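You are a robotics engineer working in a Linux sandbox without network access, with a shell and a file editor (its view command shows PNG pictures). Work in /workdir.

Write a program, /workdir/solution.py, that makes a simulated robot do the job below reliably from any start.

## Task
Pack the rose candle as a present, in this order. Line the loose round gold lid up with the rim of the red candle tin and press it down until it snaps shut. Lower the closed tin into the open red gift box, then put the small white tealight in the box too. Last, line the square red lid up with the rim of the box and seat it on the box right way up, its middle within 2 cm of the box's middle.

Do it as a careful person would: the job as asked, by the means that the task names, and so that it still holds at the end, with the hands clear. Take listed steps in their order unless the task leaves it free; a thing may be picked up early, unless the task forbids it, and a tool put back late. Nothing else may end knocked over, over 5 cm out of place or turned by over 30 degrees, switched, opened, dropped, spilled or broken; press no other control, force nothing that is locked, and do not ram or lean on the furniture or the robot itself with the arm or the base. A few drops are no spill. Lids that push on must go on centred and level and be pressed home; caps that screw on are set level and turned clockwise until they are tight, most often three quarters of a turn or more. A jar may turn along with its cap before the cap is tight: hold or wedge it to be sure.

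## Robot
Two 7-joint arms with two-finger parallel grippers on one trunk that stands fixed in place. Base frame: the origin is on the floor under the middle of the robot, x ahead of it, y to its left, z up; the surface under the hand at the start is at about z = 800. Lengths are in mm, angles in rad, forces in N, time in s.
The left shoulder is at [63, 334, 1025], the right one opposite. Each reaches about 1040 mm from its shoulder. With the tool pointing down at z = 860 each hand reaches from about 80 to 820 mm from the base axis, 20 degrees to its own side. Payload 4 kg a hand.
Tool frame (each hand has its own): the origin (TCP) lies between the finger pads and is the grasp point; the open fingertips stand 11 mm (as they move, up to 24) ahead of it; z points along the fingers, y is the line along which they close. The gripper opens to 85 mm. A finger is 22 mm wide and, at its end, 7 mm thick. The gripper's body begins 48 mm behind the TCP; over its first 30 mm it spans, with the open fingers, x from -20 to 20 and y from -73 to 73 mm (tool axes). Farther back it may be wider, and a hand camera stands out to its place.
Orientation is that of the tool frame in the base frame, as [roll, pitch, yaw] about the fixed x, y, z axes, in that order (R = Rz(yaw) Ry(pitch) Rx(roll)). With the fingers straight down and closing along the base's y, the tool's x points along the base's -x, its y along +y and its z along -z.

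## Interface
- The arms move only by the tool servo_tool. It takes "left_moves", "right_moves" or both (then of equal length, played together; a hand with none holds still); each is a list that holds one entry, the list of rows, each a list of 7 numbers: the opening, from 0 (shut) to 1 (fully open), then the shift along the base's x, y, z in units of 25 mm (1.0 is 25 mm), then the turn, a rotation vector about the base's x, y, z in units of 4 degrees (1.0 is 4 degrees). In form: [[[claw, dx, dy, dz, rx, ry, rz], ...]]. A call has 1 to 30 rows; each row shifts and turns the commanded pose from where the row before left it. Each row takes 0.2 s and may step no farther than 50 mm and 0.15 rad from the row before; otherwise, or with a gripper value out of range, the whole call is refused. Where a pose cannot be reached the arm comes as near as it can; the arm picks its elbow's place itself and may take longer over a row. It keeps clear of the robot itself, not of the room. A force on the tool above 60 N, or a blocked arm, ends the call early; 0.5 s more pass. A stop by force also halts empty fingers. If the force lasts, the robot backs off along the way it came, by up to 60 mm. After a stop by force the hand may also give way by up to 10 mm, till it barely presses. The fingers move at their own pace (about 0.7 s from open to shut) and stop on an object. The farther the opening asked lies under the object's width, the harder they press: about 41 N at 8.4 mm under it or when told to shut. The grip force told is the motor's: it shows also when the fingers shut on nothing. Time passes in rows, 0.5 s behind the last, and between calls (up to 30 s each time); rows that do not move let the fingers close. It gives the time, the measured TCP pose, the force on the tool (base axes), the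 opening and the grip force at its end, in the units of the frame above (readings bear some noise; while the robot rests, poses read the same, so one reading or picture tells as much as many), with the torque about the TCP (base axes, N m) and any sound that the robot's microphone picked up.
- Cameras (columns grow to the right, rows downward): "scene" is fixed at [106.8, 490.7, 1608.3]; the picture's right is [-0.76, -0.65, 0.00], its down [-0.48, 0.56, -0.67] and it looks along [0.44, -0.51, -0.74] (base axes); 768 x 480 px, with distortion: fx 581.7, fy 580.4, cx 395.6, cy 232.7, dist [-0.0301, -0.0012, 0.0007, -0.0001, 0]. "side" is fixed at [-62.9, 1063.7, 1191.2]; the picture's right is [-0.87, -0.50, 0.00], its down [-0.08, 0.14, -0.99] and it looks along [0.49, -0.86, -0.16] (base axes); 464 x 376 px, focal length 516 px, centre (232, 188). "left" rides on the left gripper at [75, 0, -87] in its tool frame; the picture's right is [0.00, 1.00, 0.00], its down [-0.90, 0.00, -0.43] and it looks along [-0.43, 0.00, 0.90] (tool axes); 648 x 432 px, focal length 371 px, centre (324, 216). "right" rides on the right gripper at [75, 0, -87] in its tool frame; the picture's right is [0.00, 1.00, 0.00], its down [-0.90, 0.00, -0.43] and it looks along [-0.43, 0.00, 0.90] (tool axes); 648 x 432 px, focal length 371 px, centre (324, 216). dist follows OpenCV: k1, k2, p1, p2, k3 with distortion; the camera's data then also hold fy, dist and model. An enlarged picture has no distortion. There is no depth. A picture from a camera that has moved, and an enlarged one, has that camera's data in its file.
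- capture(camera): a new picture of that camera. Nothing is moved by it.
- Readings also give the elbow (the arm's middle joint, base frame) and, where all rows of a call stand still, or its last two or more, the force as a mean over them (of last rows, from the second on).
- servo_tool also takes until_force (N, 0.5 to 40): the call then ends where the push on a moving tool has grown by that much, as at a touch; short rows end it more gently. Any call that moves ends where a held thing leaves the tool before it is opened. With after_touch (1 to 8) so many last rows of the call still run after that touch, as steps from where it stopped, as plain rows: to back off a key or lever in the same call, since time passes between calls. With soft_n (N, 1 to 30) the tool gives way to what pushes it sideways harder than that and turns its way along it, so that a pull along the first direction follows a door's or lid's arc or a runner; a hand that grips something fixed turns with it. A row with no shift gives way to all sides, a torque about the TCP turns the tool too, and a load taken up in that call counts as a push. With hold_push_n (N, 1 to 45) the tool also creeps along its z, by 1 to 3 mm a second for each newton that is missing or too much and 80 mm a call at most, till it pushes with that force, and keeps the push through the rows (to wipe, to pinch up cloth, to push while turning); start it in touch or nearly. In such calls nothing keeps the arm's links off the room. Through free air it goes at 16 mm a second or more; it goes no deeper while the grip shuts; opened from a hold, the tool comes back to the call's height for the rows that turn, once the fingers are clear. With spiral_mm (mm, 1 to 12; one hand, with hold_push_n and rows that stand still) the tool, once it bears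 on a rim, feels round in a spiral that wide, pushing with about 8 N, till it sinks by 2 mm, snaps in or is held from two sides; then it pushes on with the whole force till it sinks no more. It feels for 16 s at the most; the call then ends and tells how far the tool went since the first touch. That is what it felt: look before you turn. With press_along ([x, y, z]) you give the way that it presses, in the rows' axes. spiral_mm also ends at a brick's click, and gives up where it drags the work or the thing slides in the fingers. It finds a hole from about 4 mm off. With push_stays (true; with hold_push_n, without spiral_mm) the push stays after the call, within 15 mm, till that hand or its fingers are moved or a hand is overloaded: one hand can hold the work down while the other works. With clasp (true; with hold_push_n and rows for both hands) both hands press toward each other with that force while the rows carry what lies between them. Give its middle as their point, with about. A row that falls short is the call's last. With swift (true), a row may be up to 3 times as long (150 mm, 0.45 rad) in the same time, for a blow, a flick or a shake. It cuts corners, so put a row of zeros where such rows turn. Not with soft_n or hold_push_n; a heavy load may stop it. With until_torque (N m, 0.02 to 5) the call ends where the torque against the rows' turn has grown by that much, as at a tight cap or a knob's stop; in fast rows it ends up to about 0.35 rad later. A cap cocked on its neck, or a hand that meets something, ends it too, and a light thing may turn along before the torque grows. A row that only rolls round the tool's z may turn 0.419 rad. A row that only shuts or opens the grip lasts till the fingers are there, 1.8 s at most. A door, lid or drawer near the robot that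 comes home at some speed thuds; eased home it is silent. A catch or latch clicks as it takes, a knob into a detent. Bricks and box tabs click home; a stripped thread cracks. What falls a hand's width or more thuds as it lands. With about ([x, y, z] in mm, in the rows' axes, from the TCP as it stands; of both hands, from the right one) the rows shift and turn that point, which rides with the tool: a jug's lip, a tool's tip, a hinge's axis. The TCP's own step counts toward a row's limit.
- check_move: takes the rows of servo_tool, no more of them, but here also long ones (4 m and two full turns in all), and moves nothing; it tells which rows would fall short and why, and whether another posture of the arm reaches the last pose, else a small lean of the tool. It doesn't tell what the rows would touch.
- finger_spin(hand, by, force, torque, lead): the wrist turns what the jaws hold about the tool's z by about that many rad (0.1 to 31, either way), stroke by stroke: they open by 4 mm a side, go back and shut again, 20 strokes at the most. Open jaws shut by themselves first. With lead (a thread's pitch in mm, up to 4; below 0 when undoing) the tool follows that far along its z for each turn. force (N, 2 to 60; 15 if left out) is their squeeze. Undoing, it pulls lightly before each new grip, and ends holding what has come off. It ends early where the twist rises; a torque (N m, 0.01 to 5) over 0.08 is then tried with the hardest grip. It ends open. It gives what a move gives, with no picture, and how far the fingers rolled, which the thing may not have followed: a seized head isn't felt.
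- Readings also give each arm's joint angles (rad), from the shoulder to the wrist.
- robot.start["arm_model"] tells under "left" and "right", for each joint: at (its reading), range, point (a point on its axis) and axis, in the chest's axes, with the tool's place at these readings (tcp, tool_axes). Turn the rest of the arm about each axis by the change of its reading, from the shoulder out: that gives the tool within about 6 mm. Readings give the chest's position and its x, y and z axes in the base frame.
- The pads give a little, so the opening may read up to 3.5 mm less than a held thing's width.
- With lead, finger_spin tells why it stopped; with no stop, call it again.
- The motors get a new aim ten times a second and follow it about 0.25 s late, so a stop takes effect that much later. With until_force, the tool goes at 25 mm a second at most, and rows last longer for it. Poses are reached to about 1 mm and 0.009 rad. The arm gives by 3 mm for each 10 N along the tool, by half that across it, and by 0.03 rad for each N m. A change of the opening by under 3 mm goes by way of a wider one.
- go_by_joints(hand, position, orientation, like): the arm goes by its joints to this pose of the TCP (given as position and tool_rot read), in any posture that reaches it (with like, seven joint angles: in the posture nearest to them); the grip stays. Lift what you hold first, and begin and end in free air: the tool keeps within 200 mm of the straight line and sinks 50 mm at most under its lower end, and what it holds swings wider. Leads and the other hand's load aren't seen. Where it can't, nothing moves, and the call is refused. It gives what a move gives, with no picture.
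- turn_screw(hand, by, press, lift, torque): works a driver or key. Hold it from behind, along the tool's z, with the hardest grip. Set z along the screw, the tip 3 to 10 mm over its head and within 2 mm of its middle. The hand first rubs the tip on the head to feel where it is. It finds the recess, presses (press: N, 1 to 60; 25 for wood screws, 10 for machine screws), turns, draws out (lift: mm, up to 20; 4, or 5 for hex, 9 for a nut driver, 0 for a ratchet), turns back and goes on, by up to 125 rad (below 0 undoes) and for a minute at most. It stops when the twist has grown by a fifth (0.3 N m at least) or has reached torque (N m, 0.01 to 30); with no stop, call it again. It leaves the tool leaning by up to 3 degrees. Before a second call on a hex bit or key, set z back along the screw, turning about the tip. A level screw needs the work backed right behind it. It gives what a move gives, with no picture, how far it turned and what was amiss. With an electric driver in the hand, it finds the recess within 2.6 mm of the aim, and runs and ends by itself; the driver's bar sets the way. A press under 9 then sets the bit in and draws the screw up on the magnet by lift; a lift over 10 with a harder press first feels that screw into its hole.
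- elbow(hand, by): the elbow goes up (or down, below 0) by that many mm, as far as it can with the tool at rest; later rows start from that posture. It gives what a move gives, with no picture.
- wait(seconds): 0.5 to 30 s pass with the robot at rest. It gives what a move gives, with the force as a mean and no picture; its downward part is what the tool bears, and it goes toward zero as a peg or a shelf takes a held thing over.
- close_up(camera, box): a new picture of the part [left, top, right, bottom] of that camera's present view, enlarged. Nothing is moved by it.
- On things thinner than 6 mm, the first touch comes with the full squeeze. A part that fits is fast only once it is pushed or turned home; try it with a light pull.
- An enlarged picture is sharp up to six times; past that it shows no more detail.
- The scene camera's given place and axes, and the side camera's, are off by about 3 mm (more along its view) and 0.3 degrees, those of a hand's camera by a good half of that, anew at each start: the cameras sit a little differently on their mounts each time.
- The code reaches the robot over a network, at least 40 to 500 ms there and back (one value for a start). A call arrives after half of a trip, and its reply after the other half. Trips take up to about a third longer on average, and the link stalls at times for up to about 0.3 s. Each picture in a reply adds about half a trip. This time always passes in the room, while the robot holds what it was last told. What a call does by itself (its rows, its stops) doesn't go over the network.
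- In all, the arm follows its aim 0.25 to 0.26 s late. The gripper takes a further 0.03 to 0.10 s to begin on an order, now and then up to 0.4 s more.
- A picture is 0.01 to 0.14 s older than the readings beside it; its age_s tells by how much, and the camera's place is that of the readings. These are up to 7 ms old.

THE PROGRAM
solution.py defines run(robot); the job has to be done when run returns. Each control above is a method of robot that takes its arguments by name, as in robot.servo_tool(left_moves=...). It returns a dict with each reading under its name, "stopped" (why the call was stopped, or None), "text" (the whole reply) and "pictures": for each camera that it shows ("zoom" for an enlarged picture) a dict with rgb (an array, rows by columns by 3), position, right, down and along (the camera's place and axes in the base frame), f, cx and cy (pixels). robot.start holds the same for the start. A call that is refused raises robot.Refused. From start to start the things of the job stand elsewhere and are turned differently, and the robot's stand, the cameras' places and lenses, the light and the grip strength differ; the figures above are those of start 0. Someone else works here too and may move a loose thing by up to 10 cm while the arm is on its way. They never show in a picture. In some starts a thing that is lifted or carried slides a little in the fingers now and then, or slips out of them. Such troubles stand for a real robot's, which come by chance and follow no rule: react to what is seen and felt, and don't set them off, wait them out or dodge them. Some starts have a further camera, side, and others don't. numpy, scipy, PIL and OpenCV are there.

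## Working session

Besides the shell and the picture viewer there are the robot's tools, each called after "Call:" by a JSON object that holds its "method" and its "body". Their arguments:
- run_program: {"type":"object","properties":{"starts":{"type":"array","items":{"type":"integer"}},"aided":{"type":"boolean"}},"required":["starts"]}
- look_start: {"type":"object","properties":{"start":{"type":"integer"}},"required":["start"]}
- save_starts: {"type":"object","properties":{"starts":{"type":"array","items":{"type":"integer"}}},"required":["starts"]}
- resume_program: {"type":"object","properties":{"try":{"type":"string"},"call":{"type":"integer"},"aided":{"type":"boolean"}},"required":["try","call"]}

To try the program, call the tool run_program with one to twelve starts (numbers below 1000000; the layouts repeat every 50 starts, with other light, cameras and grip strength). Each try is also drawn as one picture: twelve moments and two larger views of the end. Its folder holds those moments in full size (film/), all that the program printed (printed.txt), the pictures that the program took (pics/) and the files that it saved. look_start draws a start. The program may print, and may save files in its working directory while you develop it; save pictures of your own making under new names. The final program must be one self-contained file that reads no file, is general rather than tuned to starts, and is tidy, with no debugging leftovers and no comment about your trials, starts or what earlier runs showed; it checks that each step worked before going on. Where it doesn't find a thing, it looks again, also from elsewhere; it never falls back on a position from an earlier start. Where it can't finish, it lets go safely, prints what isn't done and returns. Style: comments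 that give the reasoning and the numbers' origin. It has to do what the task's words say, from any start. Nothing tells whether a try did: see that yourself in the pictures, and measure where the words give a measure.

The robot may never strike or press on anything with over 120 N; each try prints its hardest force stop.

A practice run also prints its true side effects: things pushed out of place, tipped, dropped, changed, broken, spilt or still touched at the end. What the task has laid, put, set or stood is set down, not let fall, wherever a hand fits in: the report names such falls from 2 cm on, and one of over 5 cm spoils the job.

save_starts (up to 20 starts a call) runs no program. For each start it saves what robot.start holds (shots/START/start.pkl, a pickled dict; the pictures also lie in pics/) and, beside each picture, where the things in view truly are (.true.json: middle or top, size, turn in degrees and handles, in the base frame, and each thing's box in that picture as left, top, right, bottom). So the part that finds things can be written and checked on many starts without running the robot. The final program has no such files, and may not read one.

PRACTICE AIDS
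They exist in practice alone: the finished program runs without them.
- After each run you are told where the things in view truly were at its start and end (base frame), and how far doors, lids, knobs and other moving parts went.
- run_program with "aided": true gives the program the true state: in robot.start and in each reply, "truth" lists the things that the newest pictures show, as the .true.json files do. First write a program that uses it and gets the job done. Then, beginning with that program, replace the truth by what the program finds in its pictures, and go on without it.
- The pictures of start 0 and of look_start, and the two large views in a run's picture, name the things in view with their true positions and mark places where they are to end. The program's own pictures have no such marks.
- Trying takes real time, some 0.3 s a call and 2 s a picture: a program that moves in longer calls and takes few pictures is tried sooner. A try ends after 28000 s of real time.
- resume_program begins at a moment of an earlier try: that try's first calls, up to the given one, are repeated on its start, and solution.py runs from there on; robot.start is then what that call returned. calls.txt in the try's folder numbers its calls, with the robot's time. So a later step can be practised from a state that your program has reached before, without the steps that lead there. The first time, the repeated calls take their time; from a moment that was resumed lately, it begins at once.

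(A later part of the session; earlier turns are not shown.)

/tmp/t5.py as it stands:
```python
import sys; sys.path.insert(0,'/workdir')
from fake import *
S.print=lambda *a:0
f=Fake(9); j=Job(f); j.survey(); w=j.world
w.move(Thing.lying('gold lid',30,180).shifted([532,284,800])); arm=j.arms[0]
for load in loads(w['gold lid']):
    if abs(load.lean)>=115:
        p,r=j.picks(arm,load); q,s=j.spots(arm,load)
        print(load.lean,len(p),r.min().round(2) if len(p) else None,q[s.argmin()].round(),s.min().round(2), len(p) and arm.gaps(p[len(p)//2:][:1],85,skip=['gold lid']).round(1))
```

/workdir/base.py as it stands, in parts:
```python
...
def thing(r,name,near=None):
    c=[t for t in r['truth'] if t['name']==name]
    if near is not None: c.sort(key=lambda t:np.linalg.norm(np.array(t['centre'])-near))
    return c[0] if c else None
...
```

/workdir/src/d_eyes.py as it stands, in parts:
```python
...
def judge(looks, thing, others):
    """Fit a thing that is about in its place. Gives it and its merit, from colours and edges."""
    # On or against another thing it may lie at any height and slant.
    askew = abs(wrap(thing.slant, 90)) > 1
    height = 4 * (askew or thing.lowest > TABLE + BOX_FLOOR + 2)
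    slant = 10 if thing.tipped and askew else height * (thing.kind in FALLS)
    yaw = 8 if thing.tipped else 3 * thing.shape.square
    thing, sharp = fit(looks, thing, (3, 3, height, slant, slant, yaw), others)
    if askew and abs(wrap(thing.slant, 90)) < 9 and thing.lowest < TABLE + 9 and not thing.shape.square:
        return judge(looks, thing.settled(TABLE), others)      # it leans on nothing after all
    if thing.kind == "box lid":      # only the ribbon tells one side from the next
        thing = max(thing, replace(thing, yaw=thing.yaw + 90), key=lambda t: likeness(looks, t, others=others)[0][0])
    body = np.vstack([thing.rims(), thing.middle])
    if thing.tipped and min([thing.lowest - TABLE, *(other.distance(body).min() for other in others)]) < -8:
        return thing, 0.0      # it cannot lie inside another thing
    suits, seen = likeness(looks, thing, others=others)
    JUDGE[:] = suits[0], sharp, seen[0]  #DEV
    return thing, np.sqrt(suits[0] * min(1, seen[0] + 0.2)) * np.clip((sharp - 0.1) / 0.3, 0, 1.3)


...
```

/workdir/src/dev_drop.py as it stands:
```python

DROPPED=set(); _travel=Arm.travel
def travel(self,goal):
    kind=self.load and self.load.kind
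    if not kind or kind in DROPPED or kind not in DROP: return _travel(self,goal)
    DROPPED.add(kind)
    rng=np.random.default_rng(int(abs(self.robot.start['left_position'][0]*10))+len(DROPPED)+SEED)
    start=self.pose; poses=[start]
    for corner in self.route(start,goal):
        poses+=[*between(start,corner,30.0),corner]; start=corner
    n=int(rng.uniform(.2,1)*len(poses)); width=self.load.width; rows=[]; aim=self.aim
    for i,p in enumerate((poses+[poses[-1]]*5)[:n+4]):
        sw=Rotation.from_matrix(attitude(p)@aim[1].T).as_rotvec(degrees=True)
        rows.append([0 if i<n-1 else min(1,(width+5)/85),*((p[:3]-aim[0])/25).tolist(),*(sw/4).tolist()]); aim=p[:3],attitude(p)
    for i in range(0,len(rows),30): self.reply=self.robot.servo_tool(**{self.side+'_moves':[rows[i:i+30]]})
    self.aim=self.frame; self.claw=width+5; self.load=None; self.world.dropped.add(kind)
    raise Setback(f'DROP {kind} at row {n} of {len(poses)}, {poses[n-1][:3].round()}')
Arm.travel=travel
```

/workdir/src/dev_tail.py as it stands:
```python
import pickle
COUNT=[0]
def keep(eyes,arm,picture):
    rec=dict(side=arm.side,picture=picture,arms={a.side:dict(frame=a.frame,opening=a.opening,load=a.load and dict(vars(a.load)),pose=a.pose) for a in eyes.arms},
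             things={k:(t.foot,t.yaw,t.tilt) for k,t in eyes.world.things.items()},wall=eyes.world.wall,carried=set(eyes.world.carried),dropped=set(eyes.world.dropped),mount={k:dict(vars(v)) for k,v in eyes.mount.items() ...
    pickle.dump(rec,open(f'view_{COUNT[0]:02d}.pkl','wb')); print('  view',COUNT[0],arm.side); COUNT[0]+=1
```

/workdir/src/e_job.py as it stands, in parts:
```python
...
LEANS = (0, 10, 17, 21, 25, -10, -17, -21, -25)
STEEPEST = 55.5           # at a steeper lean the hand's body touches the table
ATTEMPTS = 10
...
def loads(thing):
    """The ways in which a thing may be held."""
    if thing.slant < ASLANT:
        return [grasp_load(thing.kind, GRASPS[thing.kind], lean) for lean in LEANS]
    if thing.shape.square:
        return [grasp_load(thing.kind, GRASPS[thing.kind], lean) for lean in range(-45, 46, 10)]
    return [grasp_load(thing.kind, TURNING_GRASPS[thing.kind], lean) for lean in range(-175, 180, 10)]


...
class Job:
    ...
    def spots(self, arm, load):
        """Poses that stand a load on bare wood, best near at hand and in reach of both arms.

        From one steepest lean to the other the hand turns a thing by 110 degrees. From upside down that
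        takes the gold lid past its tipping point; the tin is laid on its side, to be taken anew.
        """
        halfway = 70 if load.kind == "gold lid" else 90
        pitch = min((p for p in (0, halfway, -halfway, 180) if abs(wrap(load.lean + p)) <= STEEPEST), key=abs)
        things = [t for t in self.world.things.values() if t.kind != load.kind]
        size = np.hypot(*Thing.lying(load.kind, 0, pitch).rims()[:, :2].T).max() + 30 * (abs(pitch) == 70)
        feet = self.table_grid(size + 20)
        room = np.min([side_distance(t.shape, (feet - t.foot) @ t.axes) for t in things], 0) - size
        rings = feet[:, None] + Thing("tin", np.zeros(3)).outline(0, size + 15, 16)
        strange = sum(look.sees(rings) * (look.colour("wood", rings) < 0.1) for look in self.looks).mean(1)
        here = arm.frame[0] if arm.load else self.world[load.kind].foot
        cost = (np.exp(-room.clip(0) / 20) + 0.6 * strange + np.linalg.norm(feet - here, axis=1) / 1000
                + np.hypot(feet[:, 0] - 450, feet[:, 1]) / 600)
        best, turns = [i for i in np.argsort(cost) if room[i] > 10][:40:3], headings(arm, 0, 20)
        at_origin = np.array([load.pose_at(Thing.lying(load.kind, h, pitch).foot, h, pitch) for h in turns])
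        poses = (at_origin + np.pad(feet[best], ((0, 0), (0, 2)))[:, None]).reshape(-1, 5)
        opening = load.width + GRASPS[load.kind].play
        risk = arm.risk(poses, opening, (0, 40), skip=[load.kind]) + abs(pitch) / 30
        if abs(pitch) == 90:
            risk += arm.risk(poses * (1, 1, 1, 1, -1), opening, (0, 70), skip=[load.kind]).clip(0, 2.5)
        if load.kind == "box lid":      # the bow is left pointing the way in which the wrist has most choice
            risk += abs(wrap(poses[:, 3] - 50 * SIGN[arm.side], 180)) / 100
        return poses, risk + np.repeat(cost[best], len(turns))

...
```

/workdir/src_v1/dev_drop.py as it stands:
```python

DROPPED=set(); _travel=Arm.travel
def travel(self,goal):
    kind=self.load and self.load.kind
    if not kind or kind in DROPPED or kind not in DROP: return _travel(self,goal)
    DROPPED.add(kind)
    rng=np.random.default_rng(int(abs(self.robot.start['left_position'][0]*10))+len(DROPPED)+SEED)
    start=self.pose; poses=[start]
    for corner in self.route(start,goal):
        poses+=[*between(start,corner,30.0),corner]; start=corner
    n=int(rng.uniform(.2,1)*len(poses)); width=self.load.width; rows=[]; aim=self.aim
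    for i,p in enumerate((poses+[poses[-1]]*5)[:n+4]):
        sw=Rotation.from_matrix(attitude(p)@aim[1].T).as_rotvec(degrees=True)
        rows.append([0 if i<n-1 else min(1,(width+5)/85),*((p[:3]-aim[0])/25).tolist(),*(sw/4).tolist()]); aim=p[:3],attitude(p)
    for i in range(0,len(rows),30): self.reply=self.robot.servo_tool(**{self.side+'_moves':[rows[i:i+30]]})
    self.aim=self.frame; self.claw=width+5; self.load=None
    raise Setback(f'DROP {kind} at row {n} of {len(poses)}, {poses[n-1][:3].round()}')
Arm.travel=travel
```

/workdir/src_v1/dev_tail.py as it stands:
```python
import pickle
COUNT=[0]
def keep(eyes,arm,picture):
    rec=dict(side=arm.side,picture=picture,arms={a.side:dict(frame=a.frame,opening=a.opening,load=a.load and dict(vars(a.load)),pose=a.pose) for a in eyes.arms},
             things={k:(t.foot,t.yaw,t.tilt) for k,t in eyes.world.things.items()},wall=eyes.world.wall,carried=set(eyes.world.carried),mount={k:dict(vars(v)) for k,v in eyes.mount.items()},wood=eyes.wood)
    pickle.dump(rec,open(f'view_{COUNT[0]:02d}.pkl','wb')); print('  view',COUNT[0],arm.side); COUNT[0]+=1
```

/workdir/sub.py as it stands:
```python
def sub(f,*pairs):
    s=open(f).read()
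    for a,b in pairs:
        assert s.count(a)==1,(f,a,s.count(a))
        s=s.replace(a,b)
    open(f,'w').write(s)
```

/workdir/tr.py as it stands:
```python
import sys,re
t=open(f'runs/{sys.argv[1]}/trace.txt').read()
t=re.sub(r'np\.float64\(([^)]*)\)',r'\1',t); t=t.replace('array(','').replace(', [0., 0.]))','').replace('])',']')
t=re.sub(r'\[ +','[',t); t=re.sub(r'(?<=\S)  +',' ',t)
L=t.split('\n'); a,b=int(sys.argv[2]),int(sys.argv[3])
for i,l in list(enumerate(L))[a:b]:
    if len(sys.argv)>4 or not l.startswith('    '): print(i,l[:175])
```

```bash
cd /workdir; export OMP_NUM_THREADS=1; python3 - <<'E'
from sub import sub
sub('src/e_job.py',
('''STEEPEST = 55.5           # at a steeper lean the hand's body touches the table''','''STEEPEST = 61             # at a steeper lean the hand's body touches the table'''),
("for lean in range(-175, 180, 10)]","for lean in range(-180, 180, 10)]"),
("From one steepest lean to the other the hand turns a thing by 110 degrees.","Close over the table the hand can turn a thing by 110 degrees."))
E
python3 build.py; python3 /tmp/t5.py; FALL="('gold lid',180)" timeout 400 python3 fake.py "range(0,6)" v
```

```text
-180 47 0.05 [541. 285. 817. 320.   0.] 6.57 [[ 46.1 193.6  44.5   5.9]]
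-170 47 0.03 [530. 290. 819. 180.  10.] 6.56 [[ 34.4 165.9  76.7   5.8]]
-160 47 0.03 [535. 287. 820. 260.  20.] 6.56 [[ 19.2 152.3  80.    5.6]]
-150 47 0.03 [535. 290. 820. 260.  30.] 6.57 [[ 16.3 151.4  48.9   5.2]]
-140 47 0.03 [535. 293. 820. 280.  40.] 6.56 [[ 12.4 111.4  16.7   4.6]]
-130 47 inf [558. 303. 835. 120. -60.] 3.42 [[  3.8  70.8 -20.1 -17.3]]
-120 47 inf [558. 303. 837. 120. -50.] 3.3 [[ -0.3  37.7 -63.7 -39.5]]
120 47 0.23 [558. 303. 837. 300.  50.] 3.32 [[  55.8  221.6 -126.7   -1.3]]
130 47 0.04 [554. 300. 835. -40.  60.] inf [[  53.8  232.7 -122.1    4. ]]
140 47 0.03 [535. 293. 820. 100. -40.] 6.56 [[  51.2  239.6 -117.     4.6]]
150 47 0.03 [535. 290. 820.  80. -30.] 6.56 [[ 48.7 246.9 -95.7   5.2]]
160 47 0.03 [534. 288. 820.  60. -20.] 6.56 [[ 46.6 246.2 -20.6   5.6]]
170 47 0.03 [532. 295. 819. 300. -10.] 6.56 [[ 41.9 220.4  14.7   5.8]]
0 27 192 ['Setback: the gold lid slipped out of the fingers.', 'The present is packed.'] 1 []
1 26 205 ['Setback: the gold lid slipped out of the fingers.', 'The present is packed.'] 1 []
2 36 195 ['Setback: the gold lid slipped out of the fingers.', 'The present is packed.'] 1 []
3 29 188 ['Setback: the gold lid slipped out of the fingers.', 'The present is packed.'] 1 []
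4 23 185 ['Setback: the gold lid slipped out of the fingers.', 'The present is packed.'] 1 []
5 27 192 ['Setback: the gold lid slipped out of the fingers.', 'The present is packed.'] 1 []
```

```bash
cd /workdir; python3 build.py drop 0 "gold lid" "closed tin"; tail -2 solution.py
```

```text
Arm.travel=travel
SEED=0; DROP=['gold lid', 'closed tin']
```

Call:
{"method": "run_program", "body": {"starts": [51,55,56,57,59,60]}}

```text
start 51: the program ran to its end; ended at 480 s after 221 calls; force stops 0; side effects: none; picture: runs/023_start51/film.png
truly, at the start (base frame, mm): rose tin candle middle [775.0, 295.0, 823.0], turned 127.0 degrees; gift box middle [525.0, -40.0, 848.0], turned 4.0 degrees; tealight middle [458.0, 90.0, 808.0], turned 91.0 degrees; box lid middle [690.0, -306.0, 826.0], turned 156.0 degrees; tin lid middle [490.0, 230.0, 805.0], turned -90.0 degrees; vanilla tin candle middle [560.0, 130.0, 823.0], turned -90.0 degrees; tin lid middle [600.0, 330.0, 844.0], turned -90.0 degrees; sage tin candle middle [600.0, 330.0, 823.0], turned -90.0 degrees; glass storage jar middle [728.0, 30.0, 1442.0], turned -90.0 degrees
truly, at the end (base frame, mm): rose tin candle middle [535.0, -50.0, 827.0], turned 117.0 degrees; gift box middle [528.0, -44.0, 848.0], turned 4.0 degrees; tealight middle [537.0, -47.0, 862.0], turned 93.0 degrees; box lid middle [528.0, -45.0, 897.0], turned -176.0 degrees; taper candle middle [519.0, 490.0, 809.0], turned 5.0 degrees; taper candle middle [579.0, 490.0, 809.0], turned 5.0 degrees
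truly, parts that move: top sideboard drawer slides from 0 (shut) to 308 (open) mm: 0 at the start, 0 to 0 on the way, 0 at the end; middle sideboard drawer slides from 0 (shut) to 308 (open) mm: 0 at the start, 0 to 0 on the way, 0 at the end
Setback: DROP gold lid at row 8 of 14, [610. 299. 930.].
Setback: DROP closed tin at row 6 of 24, [714. 208. 937.].
The present is packed.

start 55: the program ran to its end; ended at 532 s after 220 calls; force stops 0; side effects: tin candle was dropped, not set down; picture: runs/023_start55/film.png
truly, at the start (base frame, mm): rose tin candle middle [770.0, 353.0, 823.0], turned -116.0 degrees; gift box middle [679.0, 87.0, 848.0], turned 176.0 degrees; tealight middle [538.0, 117.0, 808.0], turned 27.0 degrees; box lid middle [532.0, -168.0, 826.0], turned 146.0 degrees; tin lid middle [490.0, 330.0, 805.0], turned -90.0 degrees; vanilla tin candle middle [560.0, 230.0, 823.0], turned -90.0 degrees; tin lid middle [600.0, 430.0, 844.0], turned -90.0 degrees; sage tin candle middle [600.0, 430.0, 823.0], turned -90.0 degrees
truly, at the end (base frame, mm): rose tin candle middle [652.0, 115.0, 827.0], turned -114.0 degrees; gift box middle [663.0, 95.0, 848.0], turned -180.0 degrees; tealight middle [538.0, 117.0, 808.0], turned 27.0 degrees; box lid middle [532.0, -168.0, 826.0], turned 146.0 degrees; taper candle middle [519.0, 590.0, 809.0], turned 5.0 degrees; tin lid middle [600.0, 430.0, 844.0], turned -90.0 degrees; taper candle middle [579.0, 590.0, 809.0], turned 5.0 degrees; sage tin candle middle [600.0, 430.0, 823.0], turned -90.0 degrees
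truly, parts that move: top sideboard drawer slides from 0 (shut) to 308 (open) mm: 0 at the start, 0 to 0 on the way, 0 at the end
Setback: DROP gold lid at row 5 of 15, [556. 380. 905.].
Setback: DROP closed tin at row 16 of 21, [664. 103. 987.].
Setback: the fingers met something on the way down to the closed tin.
Setback: the fingers met something on the way down to the closed tin.
Setback: the fingers met something on the way down to the closed tin.
Setback: the left hand fell short of its aim.
Setback: the left hand fell short of its aim.
Setback: the fingers met something on the way down to the closed tin.
Not done: put tin in box, put tealight in box, put lid on box

start 56: the program ran to its end; ended at 586 s after 228 calls; force stops 0; side effects: none; picture: runs/023_start56/film.png
truly, at the start (base frame, mm): rose tin candle middle [418.0, 188.0, 823.0], turned 178.0 degrees; gift box middle [658.0, 12.0, 848.0], turned 20.0 degrees; tealight middle [406.0, -61.0, 808.0], turned -69.0 degrees; box lid middle [631.0, -201.0, 826.0], turned 81.0 degrees; tin lid middle [440.0, 280.0, 805.0], turned -90.0 degrees; vanilla tin candle middle [510.0, 180.0, 823.0], turned -90.0 degrees; tin lid middle [550.0, 380.0, 844.0], turned -90.0 degrees; glass storage jar middle [678.0, 80.0, 1442.0], turned -90.0 degrees; sage tin candle middle [550.0, 380.0, 823.0], turned -90.0 degrees
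truly, at the end (base frame, mm): rose tin candle middle [685.0, 0.0, 827.0], turned -124.0 degrees; gift box middle [663.0, 9.0, 848.0], turned 20.0 degrees; tealight middle [685.0, -1.0, 862.0], turned -50.0 degrees; box lid middle [663.0, 9.0, 897.0], turned 20.0 degrees; taper candle middle [469.0, 540.0, 809.0], turned 5.0 degrees; taper candle middle [529.0, 540.0, 809.0], turned 5.0 degrees; tin lid middle [550.0, 380.0, 844.0], turned -90.0 degrees; sage tin candle middle [550.0, 380.0, 823.0], turned -90.0 degrees
truly, parts that move: top sideboard drawer slides from 0 (shut) to 308 (open) mm: 0 at the start, 0 to 0 on the way, 0 at the end; middle sideboard drawer slides from 0 (shut) to 308 (open) mm: 0 at the start, 0 to 0 on the way, 0 at the end; right sideboard door turns from 0 (shut) to 108 (open) degrees: 0 at the start, 0 to 0 on the way, 0 at the end
Setback: DROP gold lid at row 4 of 9, [450. 252. 904.].
Setback: DROP closed tin at row 11 of 19, [444.  67. 954.].
Setback: the right hand has no room to put the box lid.
The present is packed.

start 57: the program ran to its end; ended at 586 s after 232 calls; force stops 0; side effects: none; picture: runs/023_start57/film.png
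truly, at the start (base frame, mm): rose tin candle middle [742.0, 313.0, 823.0], turned -5.0 degrees; gift box middle [566.0, 76.0, 848.0], turned -120.0 degrees; tealight middle [618.0, 207.0, 808.0], turned 86.0 degrees; box lid middle [543.0, -231.0, 826.0], turned -134.0 degrees; vanilla tin candle middle [510.0, 230.0, 823.0], turned -90.0 degrees; tin lid middle [440.0, 330.0, 805.0], turned -90.0 degrees; tin lid middle [550.0, 430.0, 844.0], turned -90.0 degrees; jar candle middle [678.0, 310.0, 1405.0], turned -90.0 degrees; sage tin candle middle [550.0, 430.0, 823.0], turned -90.0 degrees; glass storage jar middle [678.0, 130.0, 1442.0], turned -90.0 degrees
truly, at the end (base frame, mm): rose tin candle middle [567.0, 52.0, 827.0], turned 93.0 degrees; gift box middle [558.0, 50.0, 848.0], turned -126.0 degrees; tealight middle [568.0, 52.0, 862.0], turned 87.0 degrees; box lid middle [557.0, 51.0, 897.0], turned 144.0 degrees; taper candle middle [469.0, 590.0, 809.0], turned 5.0 degrees; tin lid middle [550.0, 430.0, 844.0], turned -90.0 degrees; taper candle middle [529.0, 590.0, 809.0], turned 5.0 degrees; sage tin candle middle [550.0, 430.0, 823.0], turned -90.0 degrees
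truly, parts that move: top sideboard drawer slides from 0 (shut) to 308 (open) mm: 0 at the start, 0 to 0 on the way, 0 at the end; right sideboard door turns from 0 (shut) to 108 (open) degrees: 0 at the start, 0 to 0 on the way, 0 at the end
Setback: DROP gold lid at row 14 of 17, [662. 387. 923.].
Setback: DROP closed tin at row 10 of 17, [606. 164. 976.].
The present is packed.

start 59: the program ran to its end; ended at 582 s after 212 calls; force stops 0; side effects: tin candle was dropped, not set down; picture: runs/023_start59/film.png
truly, at the start (base frame, mm): rose tin candle middle [758.0, 312.0, 823.0], turned 0.0 degrees; gift box middle [644.0, 48.0, 848.0], turned -5.0 degrees; tealight middle [502.0, -58.0, 808.0], turned 180.0 degrees; box lid middle [659.0, -170.0, 826.0], turned -101.0 degrees; vanilla tin candle middle [610.0, 180.0, 823.0], turned -90.0 degrees
truly, at the end (base frame, mm): rose tin candle middle [625.0, 96.0, 838.0], turned -22.0 degrees; gift box middle [636.0, 74.0, 848.0], turned -26.0 degrees; tealight middle [502.0, -58.0, 808.0], turned 180.0 degrees; box lid middle [659.0, -170.0, 826.0], turned -101.0 degrees; taper candle middle [569.0, 540.0, 809.0], turned 5.0 degrees
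truly, parts that move: top sideboard drawer slides from 0 (shut) to 308 (open) mm: 0 at the start, 0 to 0 on the way, 0 at the end; middle sideboard drawer slides from 0 (shut) to 308 (open) mm: 0 at the start, 0 to 0 on the way, 0 at the end
Setback: DROP gold lid at row 4 of 12, [600. 314. 888.].
Setback: DROP closed tin at row 14 of 19, [624.  87. 978.].
Setback: the fingers met something on the way down to the closed tin.
Setback: the fingers met something on the way down to the closed tin.
Setback: the fingers met something on the way down to the closed tin.
Setback: the fingers met something on the way down to the closed tin.
Not done: put tin in box, put tealight in box, put lid on box

start 60: the program ran to its end; ended at 456 s after 91 calls; force stops 0; side effects: none; picture: runs/023_start60/film.png
truly, at the start (base frame, mm): rose tin candle middle [707.0, 342.0, 823.0], turned -99.0 degrees; gift box middle [579.0, -52.0, 848.0], turned -7.0 degrees; tealight middle [428.0, -86.0, 808.0], turned 137.0 degrees; box lid middle [619.0, -298.0, 826.0], turned -47.0 degrees; tin lid middle [440.0, 230.0, 805.0], turned -90.0 degrees; vanilla tin candle middle [510.0, 130.0, 823.0], turned -90.0 degrees; tin lid middle [550.0, 330.0, 844.0], turned -90.0 degrees; sage tin candle middle [550.0, 330.0, 823.0], turned -90.0 degrees
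truly, at the end (base frame, mm): rose tin candle middle [707.0, 342.0, 823.0], turned -99.0 degrees; gift box middle [560.0, -117.0, 848.0], turned -8.0 degrees; tealight middle [428.0, -86.0, 808.0], turned 137.0 degrees; box lid middle [619.0, -298.0, 826.0], turned -47.0 degrees; taper candle middle [469.0, 490.0, 809.0], turned 5.0 degrees; taper candle middle [529.0, 490.0, 809.0], turned 5.0 degrees; tin lid middle [550.0, 330.0, 844.0], turned -90.0 degrees; tin lid middle [527.0, 298.0, 834.0], turned -94.0 degrees; sage tin candle middle [550.0, 330.0, 823.0], turned -90.0 degrees
truly, parts that move: top sideboard drawer slides from 0 (shut) to 308 (open) mm: 0 at the start, 0 to 0 on the way, 0 at the end; middle sideboard drawer slides from 0 (shut) to 308 (open) mm: 0 at the start, 0 to 0 on the way, 0 at the end
Setback: DROP gold lid at row 6 of 14, [541. 293. 917.].
LOOK AGAIN ['gold lid'] [ 603.92218075 -338.35007487  838.7804266 ]
LOOK AGAIN ['gold lid'] [540.         -77.87287457 800.        ]
LOOK AGAIN ['gold lid'] [579.66459776 -52.61133435 800.        ]
LOOK AGAIN ['gold lid'] [ 610.08292221 -292.13725061  845.30472326]
Setback: neither hand has room to move the gold lid.
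Setback: neither hand has room to move the gold lid.
Setback: neither hand has room to move the gold lid.
Setback: neither hand has room to move the gold lid.
Not done: close tin, put tin in box, put tealight in box, put lid on box
```

```bash
cd /workdir; n=$(grep -n "no room to put" runs/023_start56/trace.txt | cut -d: -f1); python3 tr.py 023_start56 $((n-32)) $((n+12)) v | cut -c1-165; grep "locate box (" runs/023_start60/trace.txt | cut -c1-100 | head -4;  grep "locate box (" runs/023_start57/trace.txt | cut -c1-100 | head -6
```

```text
228     r t383 [673. 5.2 905.3 -25. 16.8] err[-1.4 1.6 1.2] F[0.1, -0.5, -0.4] op37.7 q [0.4 1. -0.6 0.8 0.8 1.3 1.8] {'until_force': 3.0} 
229     r t384 [674.9 4.5 903.7 -25. 17. ] err[-1. 2.4 0.9] F[-1.3, -0.7, -1.0] op37.7 q [0.4 1. -0.6 0.8 0.8 1.4 1.8] 
230     r t386 [674.9 3.1 881.8 -25. 17. ] err[0.5 -0.5 14.2] F[0.3, -1.1, 1.8] op37.7 q [0.4 1. -0.6 0.8 0.8 1.3 1.8] {'until_force': 3.0} stopped in row 8 (right h
231   set down: met True short 2.2
232     r t388 [674.9 3.3 881.9 -25. 17. ] err[0. 0.2 0.1] F[-0.8, -0.9, 0.2] op50.5 q [0.4 1. -0.6 0.8 0.8 1.3 1.8] 
233     r t390 [674.7 4. 953.1 -25. 17. ] err[-0.2 0.9 1.3] F[0.4, 0.4, -0.2] op50.5 q [0.4 1. -0.6 0.7 0.8 1.5 1.9] 
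234   view 32 right
235   locate tealight ([679.3, 1. , 854.3], -25.0 merit 1.05 old ('1.05', [0.66, 0.5 , 1. ]) moved 0.4 
236   view 33 right
237   locate box ([658.1, 12.3, 800. ], 20.2, [-0., 0.]) merit 0.86 old ('0.86', [0.44, 0.51, 0.96]) moved 0.7 
238 STEP put_lid_on_box
239   plan box lid right 0.45 [629. -234. 859. -91. -25.] [629. -3. 930. -152. -25.]
240     r t395 [674.7 4. 952.8 -25. 17. ] err[-0.2 0.9 1. ] F[-0.2, -0.1, -0.2] op85.1 q [0.4 1. -0.6 0.7 0.8 1.5 1.9] 
241     r t400 [627.6 -247.3 929.2 -90.5 -25. ] err[-0.8 0. -0.5] F[-1.1, 0.2, 0.0] op85.1 q [-0.5 0.9 -0.8 1.2 0.2 1.2 1.4] 
242   view 34 right
243   locate box lid ([631.2, -201.2, 800. ], 81.2 merit 1.19 old ('1.19', [0.84, 0.56, 1. ]) moved 2.2 
244     r t403 [627.7 -247. 929.3 -90.5 -24.9] err[-0.7 0.3 -0.4] F[-0.2, 0.3, 0.0] op40.1 q [-0.5 0.9 -0.8 1.2 0.2 1.2 1.4] 
245     r t404 [629.8 -234. 892.6 -90.5 -24.9] err[-0.9 -0. -0.2] F[0.2, 0.1, -0.7] op40.1 q [-0.4 0.9 -0.8 1.3 0.2 1.1 1.4] 
246   view 35 right
247   locate box lid ([631., -201., 800.], 81.0 merit 1.07 old ('1.07', [0.78, 0.57, 0.66]) moved 0.3 
248     r t407 [630.1 -234. 893. -91. -24.9] err[-0.3 -0.2 0.2] F[0.2, 0.5, 1.4] op40.1 q [-0.4 0.9 -0.8 1.3 0.2 1.1 1.4] 
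249     r t410 [630.2 -233.3 859.4 -91. -25. ] err[-0.2 0.5 0.1] F[0.3, 0.7, 0.6] op40.1 q [-0.4 1. -0.8 1.3 0.2 1. 1.4] {'until_force': 4.0} 
250     r t412 [630.3 -233.4 859.7 -91. -24.9] err[-0.1 0.4 0.4] F[0.2, 0.0, 0.0] op17.6 q [-0.4 1. -0.8 1.3 0.2 1. 1.4] 
251     r t413 [631.5 -233.5 883.9 -91. -24.9] err[1.1 0.3 -0.4] F[0.7, 0.4, -0.7] op17.9 q [-0.4 0.9 -0.8 1.3 0.2 1. 1.4] 
252     l t421 [440.4 281.6 1092.2 249.3 4. ] err[-0.9 1.7 -0. ] F[0.0, 0.7, -0.3] op85.4 q [0. 0.2 -0.1 1.5 -0.1 1.5 -1.3] 
253     l t424 [543.2 211.3 1083.1 299.9 44.9] err[-1.5 2.7 -1.6] F[-0.1, -0.9, -0.5] op85.4 q [-0.2 0.2 0. 1.8 -0.9 1. -1.5] 
254     r t430 [630.1 -2.5 987.8 -151.8 -24.8] err[0.9 0.7 -0.5] F[0.5, -1.2, -0.1] op17.9 q [0.4 0.6 -0.2 1.3 0.2 0.8 -0.2] 
255   view 36 left
256   view 37 right
257   in hand box lid foot change [-11.9 -4. -2.5] lean -9.6 twist 0.8 tilt [-0.8 10.6] sharp 0.56 suits 0.71
258   locate box ([658.4, 12. , 800. ], 19.8 merit 0.78 old ('0.78', [0.42, 0.46, 1.07]) moved 0.4 
259 Setback: the right hand has no room to put the box lid.
260     l t447 [289. 520.7 1118.7 300.2 0.2] err[-1. 0.7 -1.3] F[-0.5, 0.5, 0.1] op85.4 q [-0.4 -0. 0.3 1.7 0. 1.5 -1.4] 
261     r t452 [649.1 247.3 882.8 -159.6 -34.7] err[-1.4 0.9 -0.3] F[0.4, 0.4, -1.3] op17.9 q [0.9 1.1 0.1 0.8 0.3 0.8 -0.7] 
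262     r t454 [650.3 246.7 883.2 -160.1 -34.2] err[-1.6 1.2 -0.3] F[0.1, -0.4, -1.6] op17.9 q [0.9 1.1 0.1 0.8 0.3 0.8 -0.7] 
263     r t456 [651.2 246.2 867.4 -160.2 -34.2] err[0.7 -0.2 24.3] F[1.0, -0.4, 0.6] op17.6 q [0.9 1.1 0.1 0.8 0.3 0.8 -0.7] {'until_force': 3.0} stopped in row 7 (r
264   set aside box lid [651. 246. 858. -160. -35.] short 9.3
265     r t458 [651.3 246.2 867.5 -160.2 -34.2] err[0.1 0. 0.1] F[-0.2, -0.4, 0.0] op40.0 q [0.9 1.1 0.1 0.8 0.3 0.8 -0.7] 
266     r t460 [652.1 246.7 912.7 -160.2 -34.2] err[0.9 0.5 0.3] F[0.6, 0.7, -0.1] op40.0 q [0.9 1. 0.1 0.7 0.3 0.9 -0.7] 
267     l t462 [289.3 520.5 1118.5 300.1 0.2] err[-0.7 0.5 -1.5] F[-0.4, 0.0, 0.2] op85.4 q [-0.4 -0. 0.3 1.7 0. 1.5 -1.4] 
268     r t468 [290.2 -520.8 1119. -165.2 -0.3] err[0.2 -0.8 -1. ] F[0.4, 0.3, -0.4] op40.0 q [-0.2 -0.1 0.5 1.7 0. 1.5 0.9] 
269     r t470 [290.5 -520.4 1118.9 -165.1 -0.3] err[0.5 -0.4 -1.1] F[0.4, 0.1, 0.5] op85.2 q [-0.2 -0.1 0.5 1.7 0. 1.5 0.9] 
270     l t477 [363. 407.7 1178.2 99. 11.5] err[-1.2 -0.9 -0.9] F[-0.1, 0.3, -0.6] op85.4 q [-0.1 0. -0. 1.5 0.2 1.7 1.5] 
271     l t480 [390.2 368.9 1198.5 30. 15.3] err[0.2 -1.1 -1.5] F[-0.4, -0.6, 0.1] op85.4 q [-0. -0.1 -0. 1.5 0.1 1.5 2.6] 
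  locate box (array([579.3, -52.2, 800. ]), np.float64(-7.5), array([0., 0.])) merit 1.19 old None m
  locate box (array([579.2, -52.5, 800. ]), np.float64(-7.5), array([0., 0.])) merit 1.19 old ('1.19
  locate box (array([579.2, -52.5, 800. ]), np.float64(-7.5), array([0., 0.])) merit 1.19 old ('1.19
  locate box (array([579.7, -52.6, 800. ]), np.float64(-7.2), array([0., 0.])) merit 1.10 old ('1.10
  locate box (array([565.5,  76.9, 800. ]), np.float64(59.9), array([0., 0.])) merit 1.18 old None m
  locate box (array([565.5,  76.9, 800. ]), np.float64(59.9), array([0., 0.])) merit 1.20 old ('1.20
  locate box (array([552.7,  50.1, 800. ]), np.float64(54.4), array([0., 0.])) merit 1.20 old ('0.45
  locate box (array([553.4,  49.7, 800. ]), np.float64(54.1), array([0., 0.])) merit 0.73 old ('0.73
  locate box (array([553.3,  49.5, 800. ]), np.float64(54.3), array([0., 0.])) merit 1.05 old ('1.05
  locate box (array([553.2,  49.5, 800. ]), np.float64(54.5), array([0., 0.])) merit 0.85 old ('0.85
```

```bash
cd /workdir; python3 tr.py 023_start60 47 200 v | grep "locate box (\|LOOK\|    [lr] t\|locate gold" | cut -c1-125 | sed -n 8,48p
```

```text
58     r t102 [388.1 -80.2 1203.7 -0.1 15. ] err[0.1 -0.2 3.7] F[-0.5, -0.8, 0.1] op85.1 q [0.6 0.1 -0.2 1.3 0.2 1.6 2.3] 
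61     r t105 [392.3 -259.7 1201.5 -9.8 15.2] err[2.3 0.3 1.5] F[0.1, -0.2, 0.0] op85.1 q [0.4 -0.1 0. 1.5 0.1 1.5 2.7] 
64     r t109 [292.5 -518.6 1119.7 -75.1 -0. ] err[2.5 1.4 -0.3] F[0.8, -0.1, 1.2] op85.1 q [-0.1 -0.1 0.6 1.7 0. 1.5 2.5] 
66   locate box ([579.2, -52.5, 800. ], -7.5 merit 1.19 old ('1.19', [0.84, 0.52, 4.76]) moved 0.3 
71   locate gold lid ([603.9, -338.4, 838.8], 0.3, [-5., -7.]) merit 0.26 old None moved None NOT SURE
74 LOOK AGAIN ['gold lid'] [603.92218075 -338.35007487 838.7804266 ]
75     r t142 [590.6 -248.2 963.3 -80. 45.2] err[4.1 -1.4 3.4] F[-0.9, -0.4, 0.4] op85.1 q [0.6 0.8 0.2 1.3 0.6 1.4 1.1] 
77     r t146 [291.7 -522.2 1118.4 -75.2 0.1] err[1.7 -2.2 -1.6] F[-0.7, 0.4, -0.9] op85.1 q [-0.1 -0.1 0.5 1.7 0. 1.5 2.5] 
79   locate box ([579.2, -52.5, 800. ], -7.5 merit 1.19 old ('1.19', [0.84, 0.52, 4.76]) moved 0.0 
84   locate gold lid ([645.1, -288.6, 841.9], -0.0, [5., -2.]) merit 0.27 old None moved None NOT SURE
87 LOOK AGAIN ['gold lid'] [540. -77.87287457 800. ]
88     r t180 [515. -118.6 955.2 -120. -14.8] err[-0.3 2.1 3.4] F[-0.7, 0.4, 1.1] op85.1 q [0.5 0.4 0.2 1.7 -0.3 0.9 0.9] 
90     r t184 [290.5 -520.5 1123.3 -120.3 -0.1] err[0.5 -0.5 3.3] F[-0.8, -0.2, -0.3] op85.1 q [-0.1 -0.1 0.6 1.7 0. 1.5 1.7]
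92   locate box ([579.7, -52.6, 800. ], -7.2 merit 1.10 old ('1.10', [0.76, 0.48, 5.39]) moved 0.4 
97   locate gold lid ([610.1, -292.1, 845.3], -0.5, [-14., 5.]) merit 0.26 old None moved None NOT SURE
100 LOOK AGAIN ['gold lid'] [579.66459776 -52.61133435 800. ]
101     r t218 [555.8 -92. 943. -120.2 -14.8] err[0.9 3.5 -2.8] F[0.4, 0.1, 0.0] op85.1 q [0.5 0.5 0.2 1.5 -0.3 0.9 0.9] 
103     r t222 [291.6 -518.1 1118.1 -119.8 -0.3] err[1.6 1.9 -1.9] F[-0.1, 0.5, 0.9] op85.1 q [-0.1 -0.1 0.6 1.7 0. 1.5 1.7] 
105   locate box ([579.7, -52.6, 800. ], -7.3 merit 0.90 old ('0.90', [0.68, 0.43, 6.35]) moved 0.0 
110   locate gold lid ([610.1, -292.1, 845.3], -0.5, [-14., 5.]) merit 0.26 old None moved None NOT SURE
113 LOOK AGAIN ['gold lid'] [610.08292221 -292.13725061 845.30472326]
114     r t256 [569.1 -208.5 968.7 -60.1 45. ] err[4. 1.4 2.5] F[-0.2, 0.4, -0.7] op85.1 q [0.8 0.6 0.2 1.5 0.8 1.2 1.1] 
116     r t261 [292.7 -522.9 1118.9 -74.9 -0.1] err[2.7 -2.9 -1.1] F[-0.9, 1.1, 0.1] op85.1 q [-0. -0.1 0.6 1.7 0. 1.5 2.5] 
118   locate box ([579.7, -52.6, 800. ], -7.3 merit 0.90 old ('0.90', [0.68, 0.43, 6.35]) moved 0.0 
123   locate gold lid ([577.6, -307.1, 819.1], -0.0, [-8., -9.]) merit 0.39 old None moved None 
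128     r t293 [292.7 -522.9 1119. -74.9 -0.1] err[2.7 -2.9 -1. ] F[0.0, 0.3, 0.2] op85.1 q [-0. -0.1 0.6 1.7 0. 1.5 2.5] 
129     l t294 [287.7 520.3 1117.6 75.2 0.2] err[-2.3 0.3 -2.4] F[-0.9, 0.0, -0.2] op85.2 q [-1.1 -0. -0.3 1.7 -0. 1.5 2.5] 
130     l t297 [386.2 370.1 1197.4 30. 15.1] err[-3.8 0.1 -2.6] F[0.5, 0.2, 0.6] op85.2 q [-0.8 -0.2 -0.7 1.5 0. 1.5 2.8] 
133     l t300 [385.9 129.7 1195.6 0.3 15. ] err[-2.1 -0.3 -4.4] F[0.1, 0.3, -0.9] op85.2 q [-0.5 0.1 -1.3 1.4 0.3 1.6 2.3] 
136     l t304 [286.1 521.6 1122.2 75.3 0.1] err[-3.9 1.6 2.2] F[-0.2, -0.6, 0.3] op85.2 q [-1. -0. -0.3 1.6 -0. 1.5 2.6] 
137     r t308 [391.2 -81.9 1202.3 -0.1 14.9] err[3.2 -1.9 2.3] F[0.4, -0.3, 0.9] op85.1 q [0.6 0.1 -0.2 1.3 0.2 1.6 2.4] 
140     r t311 [391.6 -258.5 1200.3 -10.2 14.9] err[3.6 1.5 0.3] F[0.2, -0.1, 1.1] op85.1 q [0.4 -0.1 0.1 1.5 0.1 1.5 2.6] 
143     r t315 [290.5 -522.9 1117.4 -75.2 -0. ] err[0.5 -2.9 -2.6] F[0.4, 0.0, -1.6] op85.1 q [-0.1 -0.1 0.6 1.7 0. 1.5 2.5] 
145   locate box ([559.4, -117.8, 800. ], -7.5 merit 1.18 old ('0.13', [0.44, 0.16, 4.71]) moved 68.2 
150   locate gold lid ([577.2, -307.6, 817.4], 0.2, [-8., -7.]) merit 0.38 old ('0.38', [0.26, 0.34, 0.64]) moved 1.8 
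155     l t347 [286.6 521.8 1122. 75.3 0.1] err[-3.4 1.8 2. ] F[-0.5, 0.6, 1.3] op85.2 q [-1. -0. -0.3 1.6 -0. 1.5 2.6] 
156     r t348 [290.6 -522.6 1117.7 -75.1 0.1] err[0.6 -2.6 -2.3] F[0.1, 0.8, 0.4] op85.1 q [-0.1 -0.1 0.6 1.7 0. 1.5 2.5] 
157     l t351 [386.8 371.6 1198.1 30.1 15.3] err[-1.2 1.6 -1.9] F[-0.6, 0.3, -0.1] op85.2 q [-0.8 -0.1 -0.6 1.5 0. 1.5 2.8] 
160     l t354 [388.5 130.7 1198.8 0.3 15.2] err[-1.5 0.7 -1.2] F[1.1, 0.6, 0.3] op85.2 q [-0.4 0.1 -1.2 1.4 0.3 1.6 2.4] 
163     l t358 [288.7 523. 1117.8 75.2 0.3] err[-1.3 3. -2.2] F[0.2, 0.4, -1.2] op85.2 q [-1. -0. -0.3 1.7 -0. 1.5 2.5] 
164     r t362 [390.4 -81.8 1198.6 0. 14.8] err[2.4 -1.8 -1.4] F[0.2, 0.1, -0.1] op85.1 q [0.6 0.1 -0.2 1.3 0.2 1.6 2.4] 
```

View /workdir/runs/023_start60/film.png

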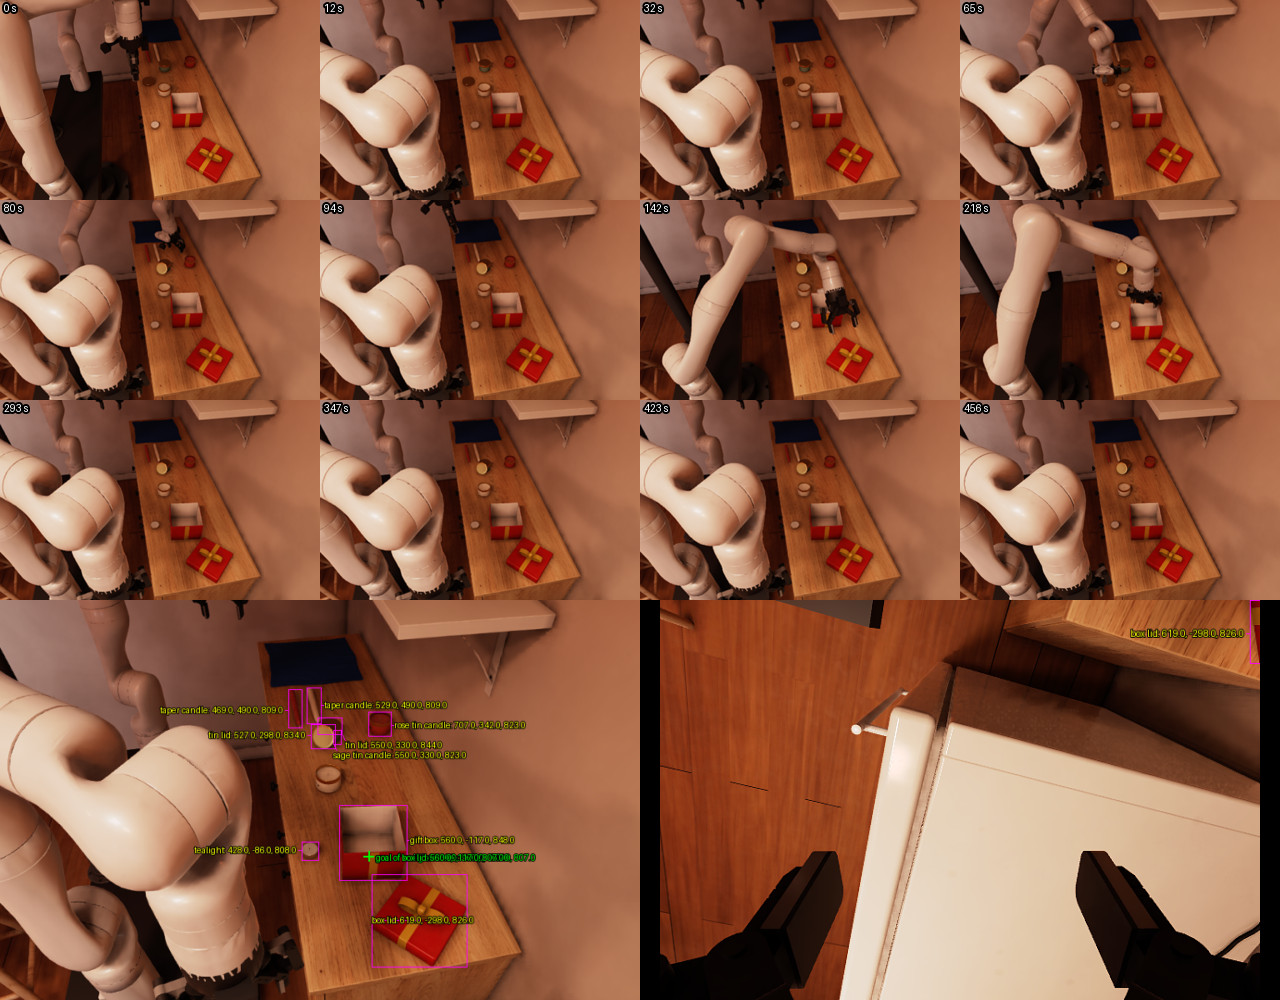

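```bash
cd /workdir; python3 - <<'E'
from sub import sub
sub('src/d_eyes.py',
("    if thing.tipped and min([thing.lowest","    if (height or thing.tipped) and min([thing.lowest"))
E
python3 build.py; tail -3 solution.py | cut -c1-100; OMP_NUM_THREADS=1 timeout 500 python3 fake.py "range(0,20)"
```

```text
    rec=dict(side=arm.side,picture=picture,arms={a.side:dict(frame=a.frame,opening=a.opening,load=a.
             things={k:(t.foot,t.yaw,t.tilt) for k,t in eyes.world.things.items()},wall=eyes.world.w
    pickle.dump(rec,open(f'view_{COUNT[0]:02d}.pkl','wb')); print('  view',COUNT[0],arm.side); COUNT
```

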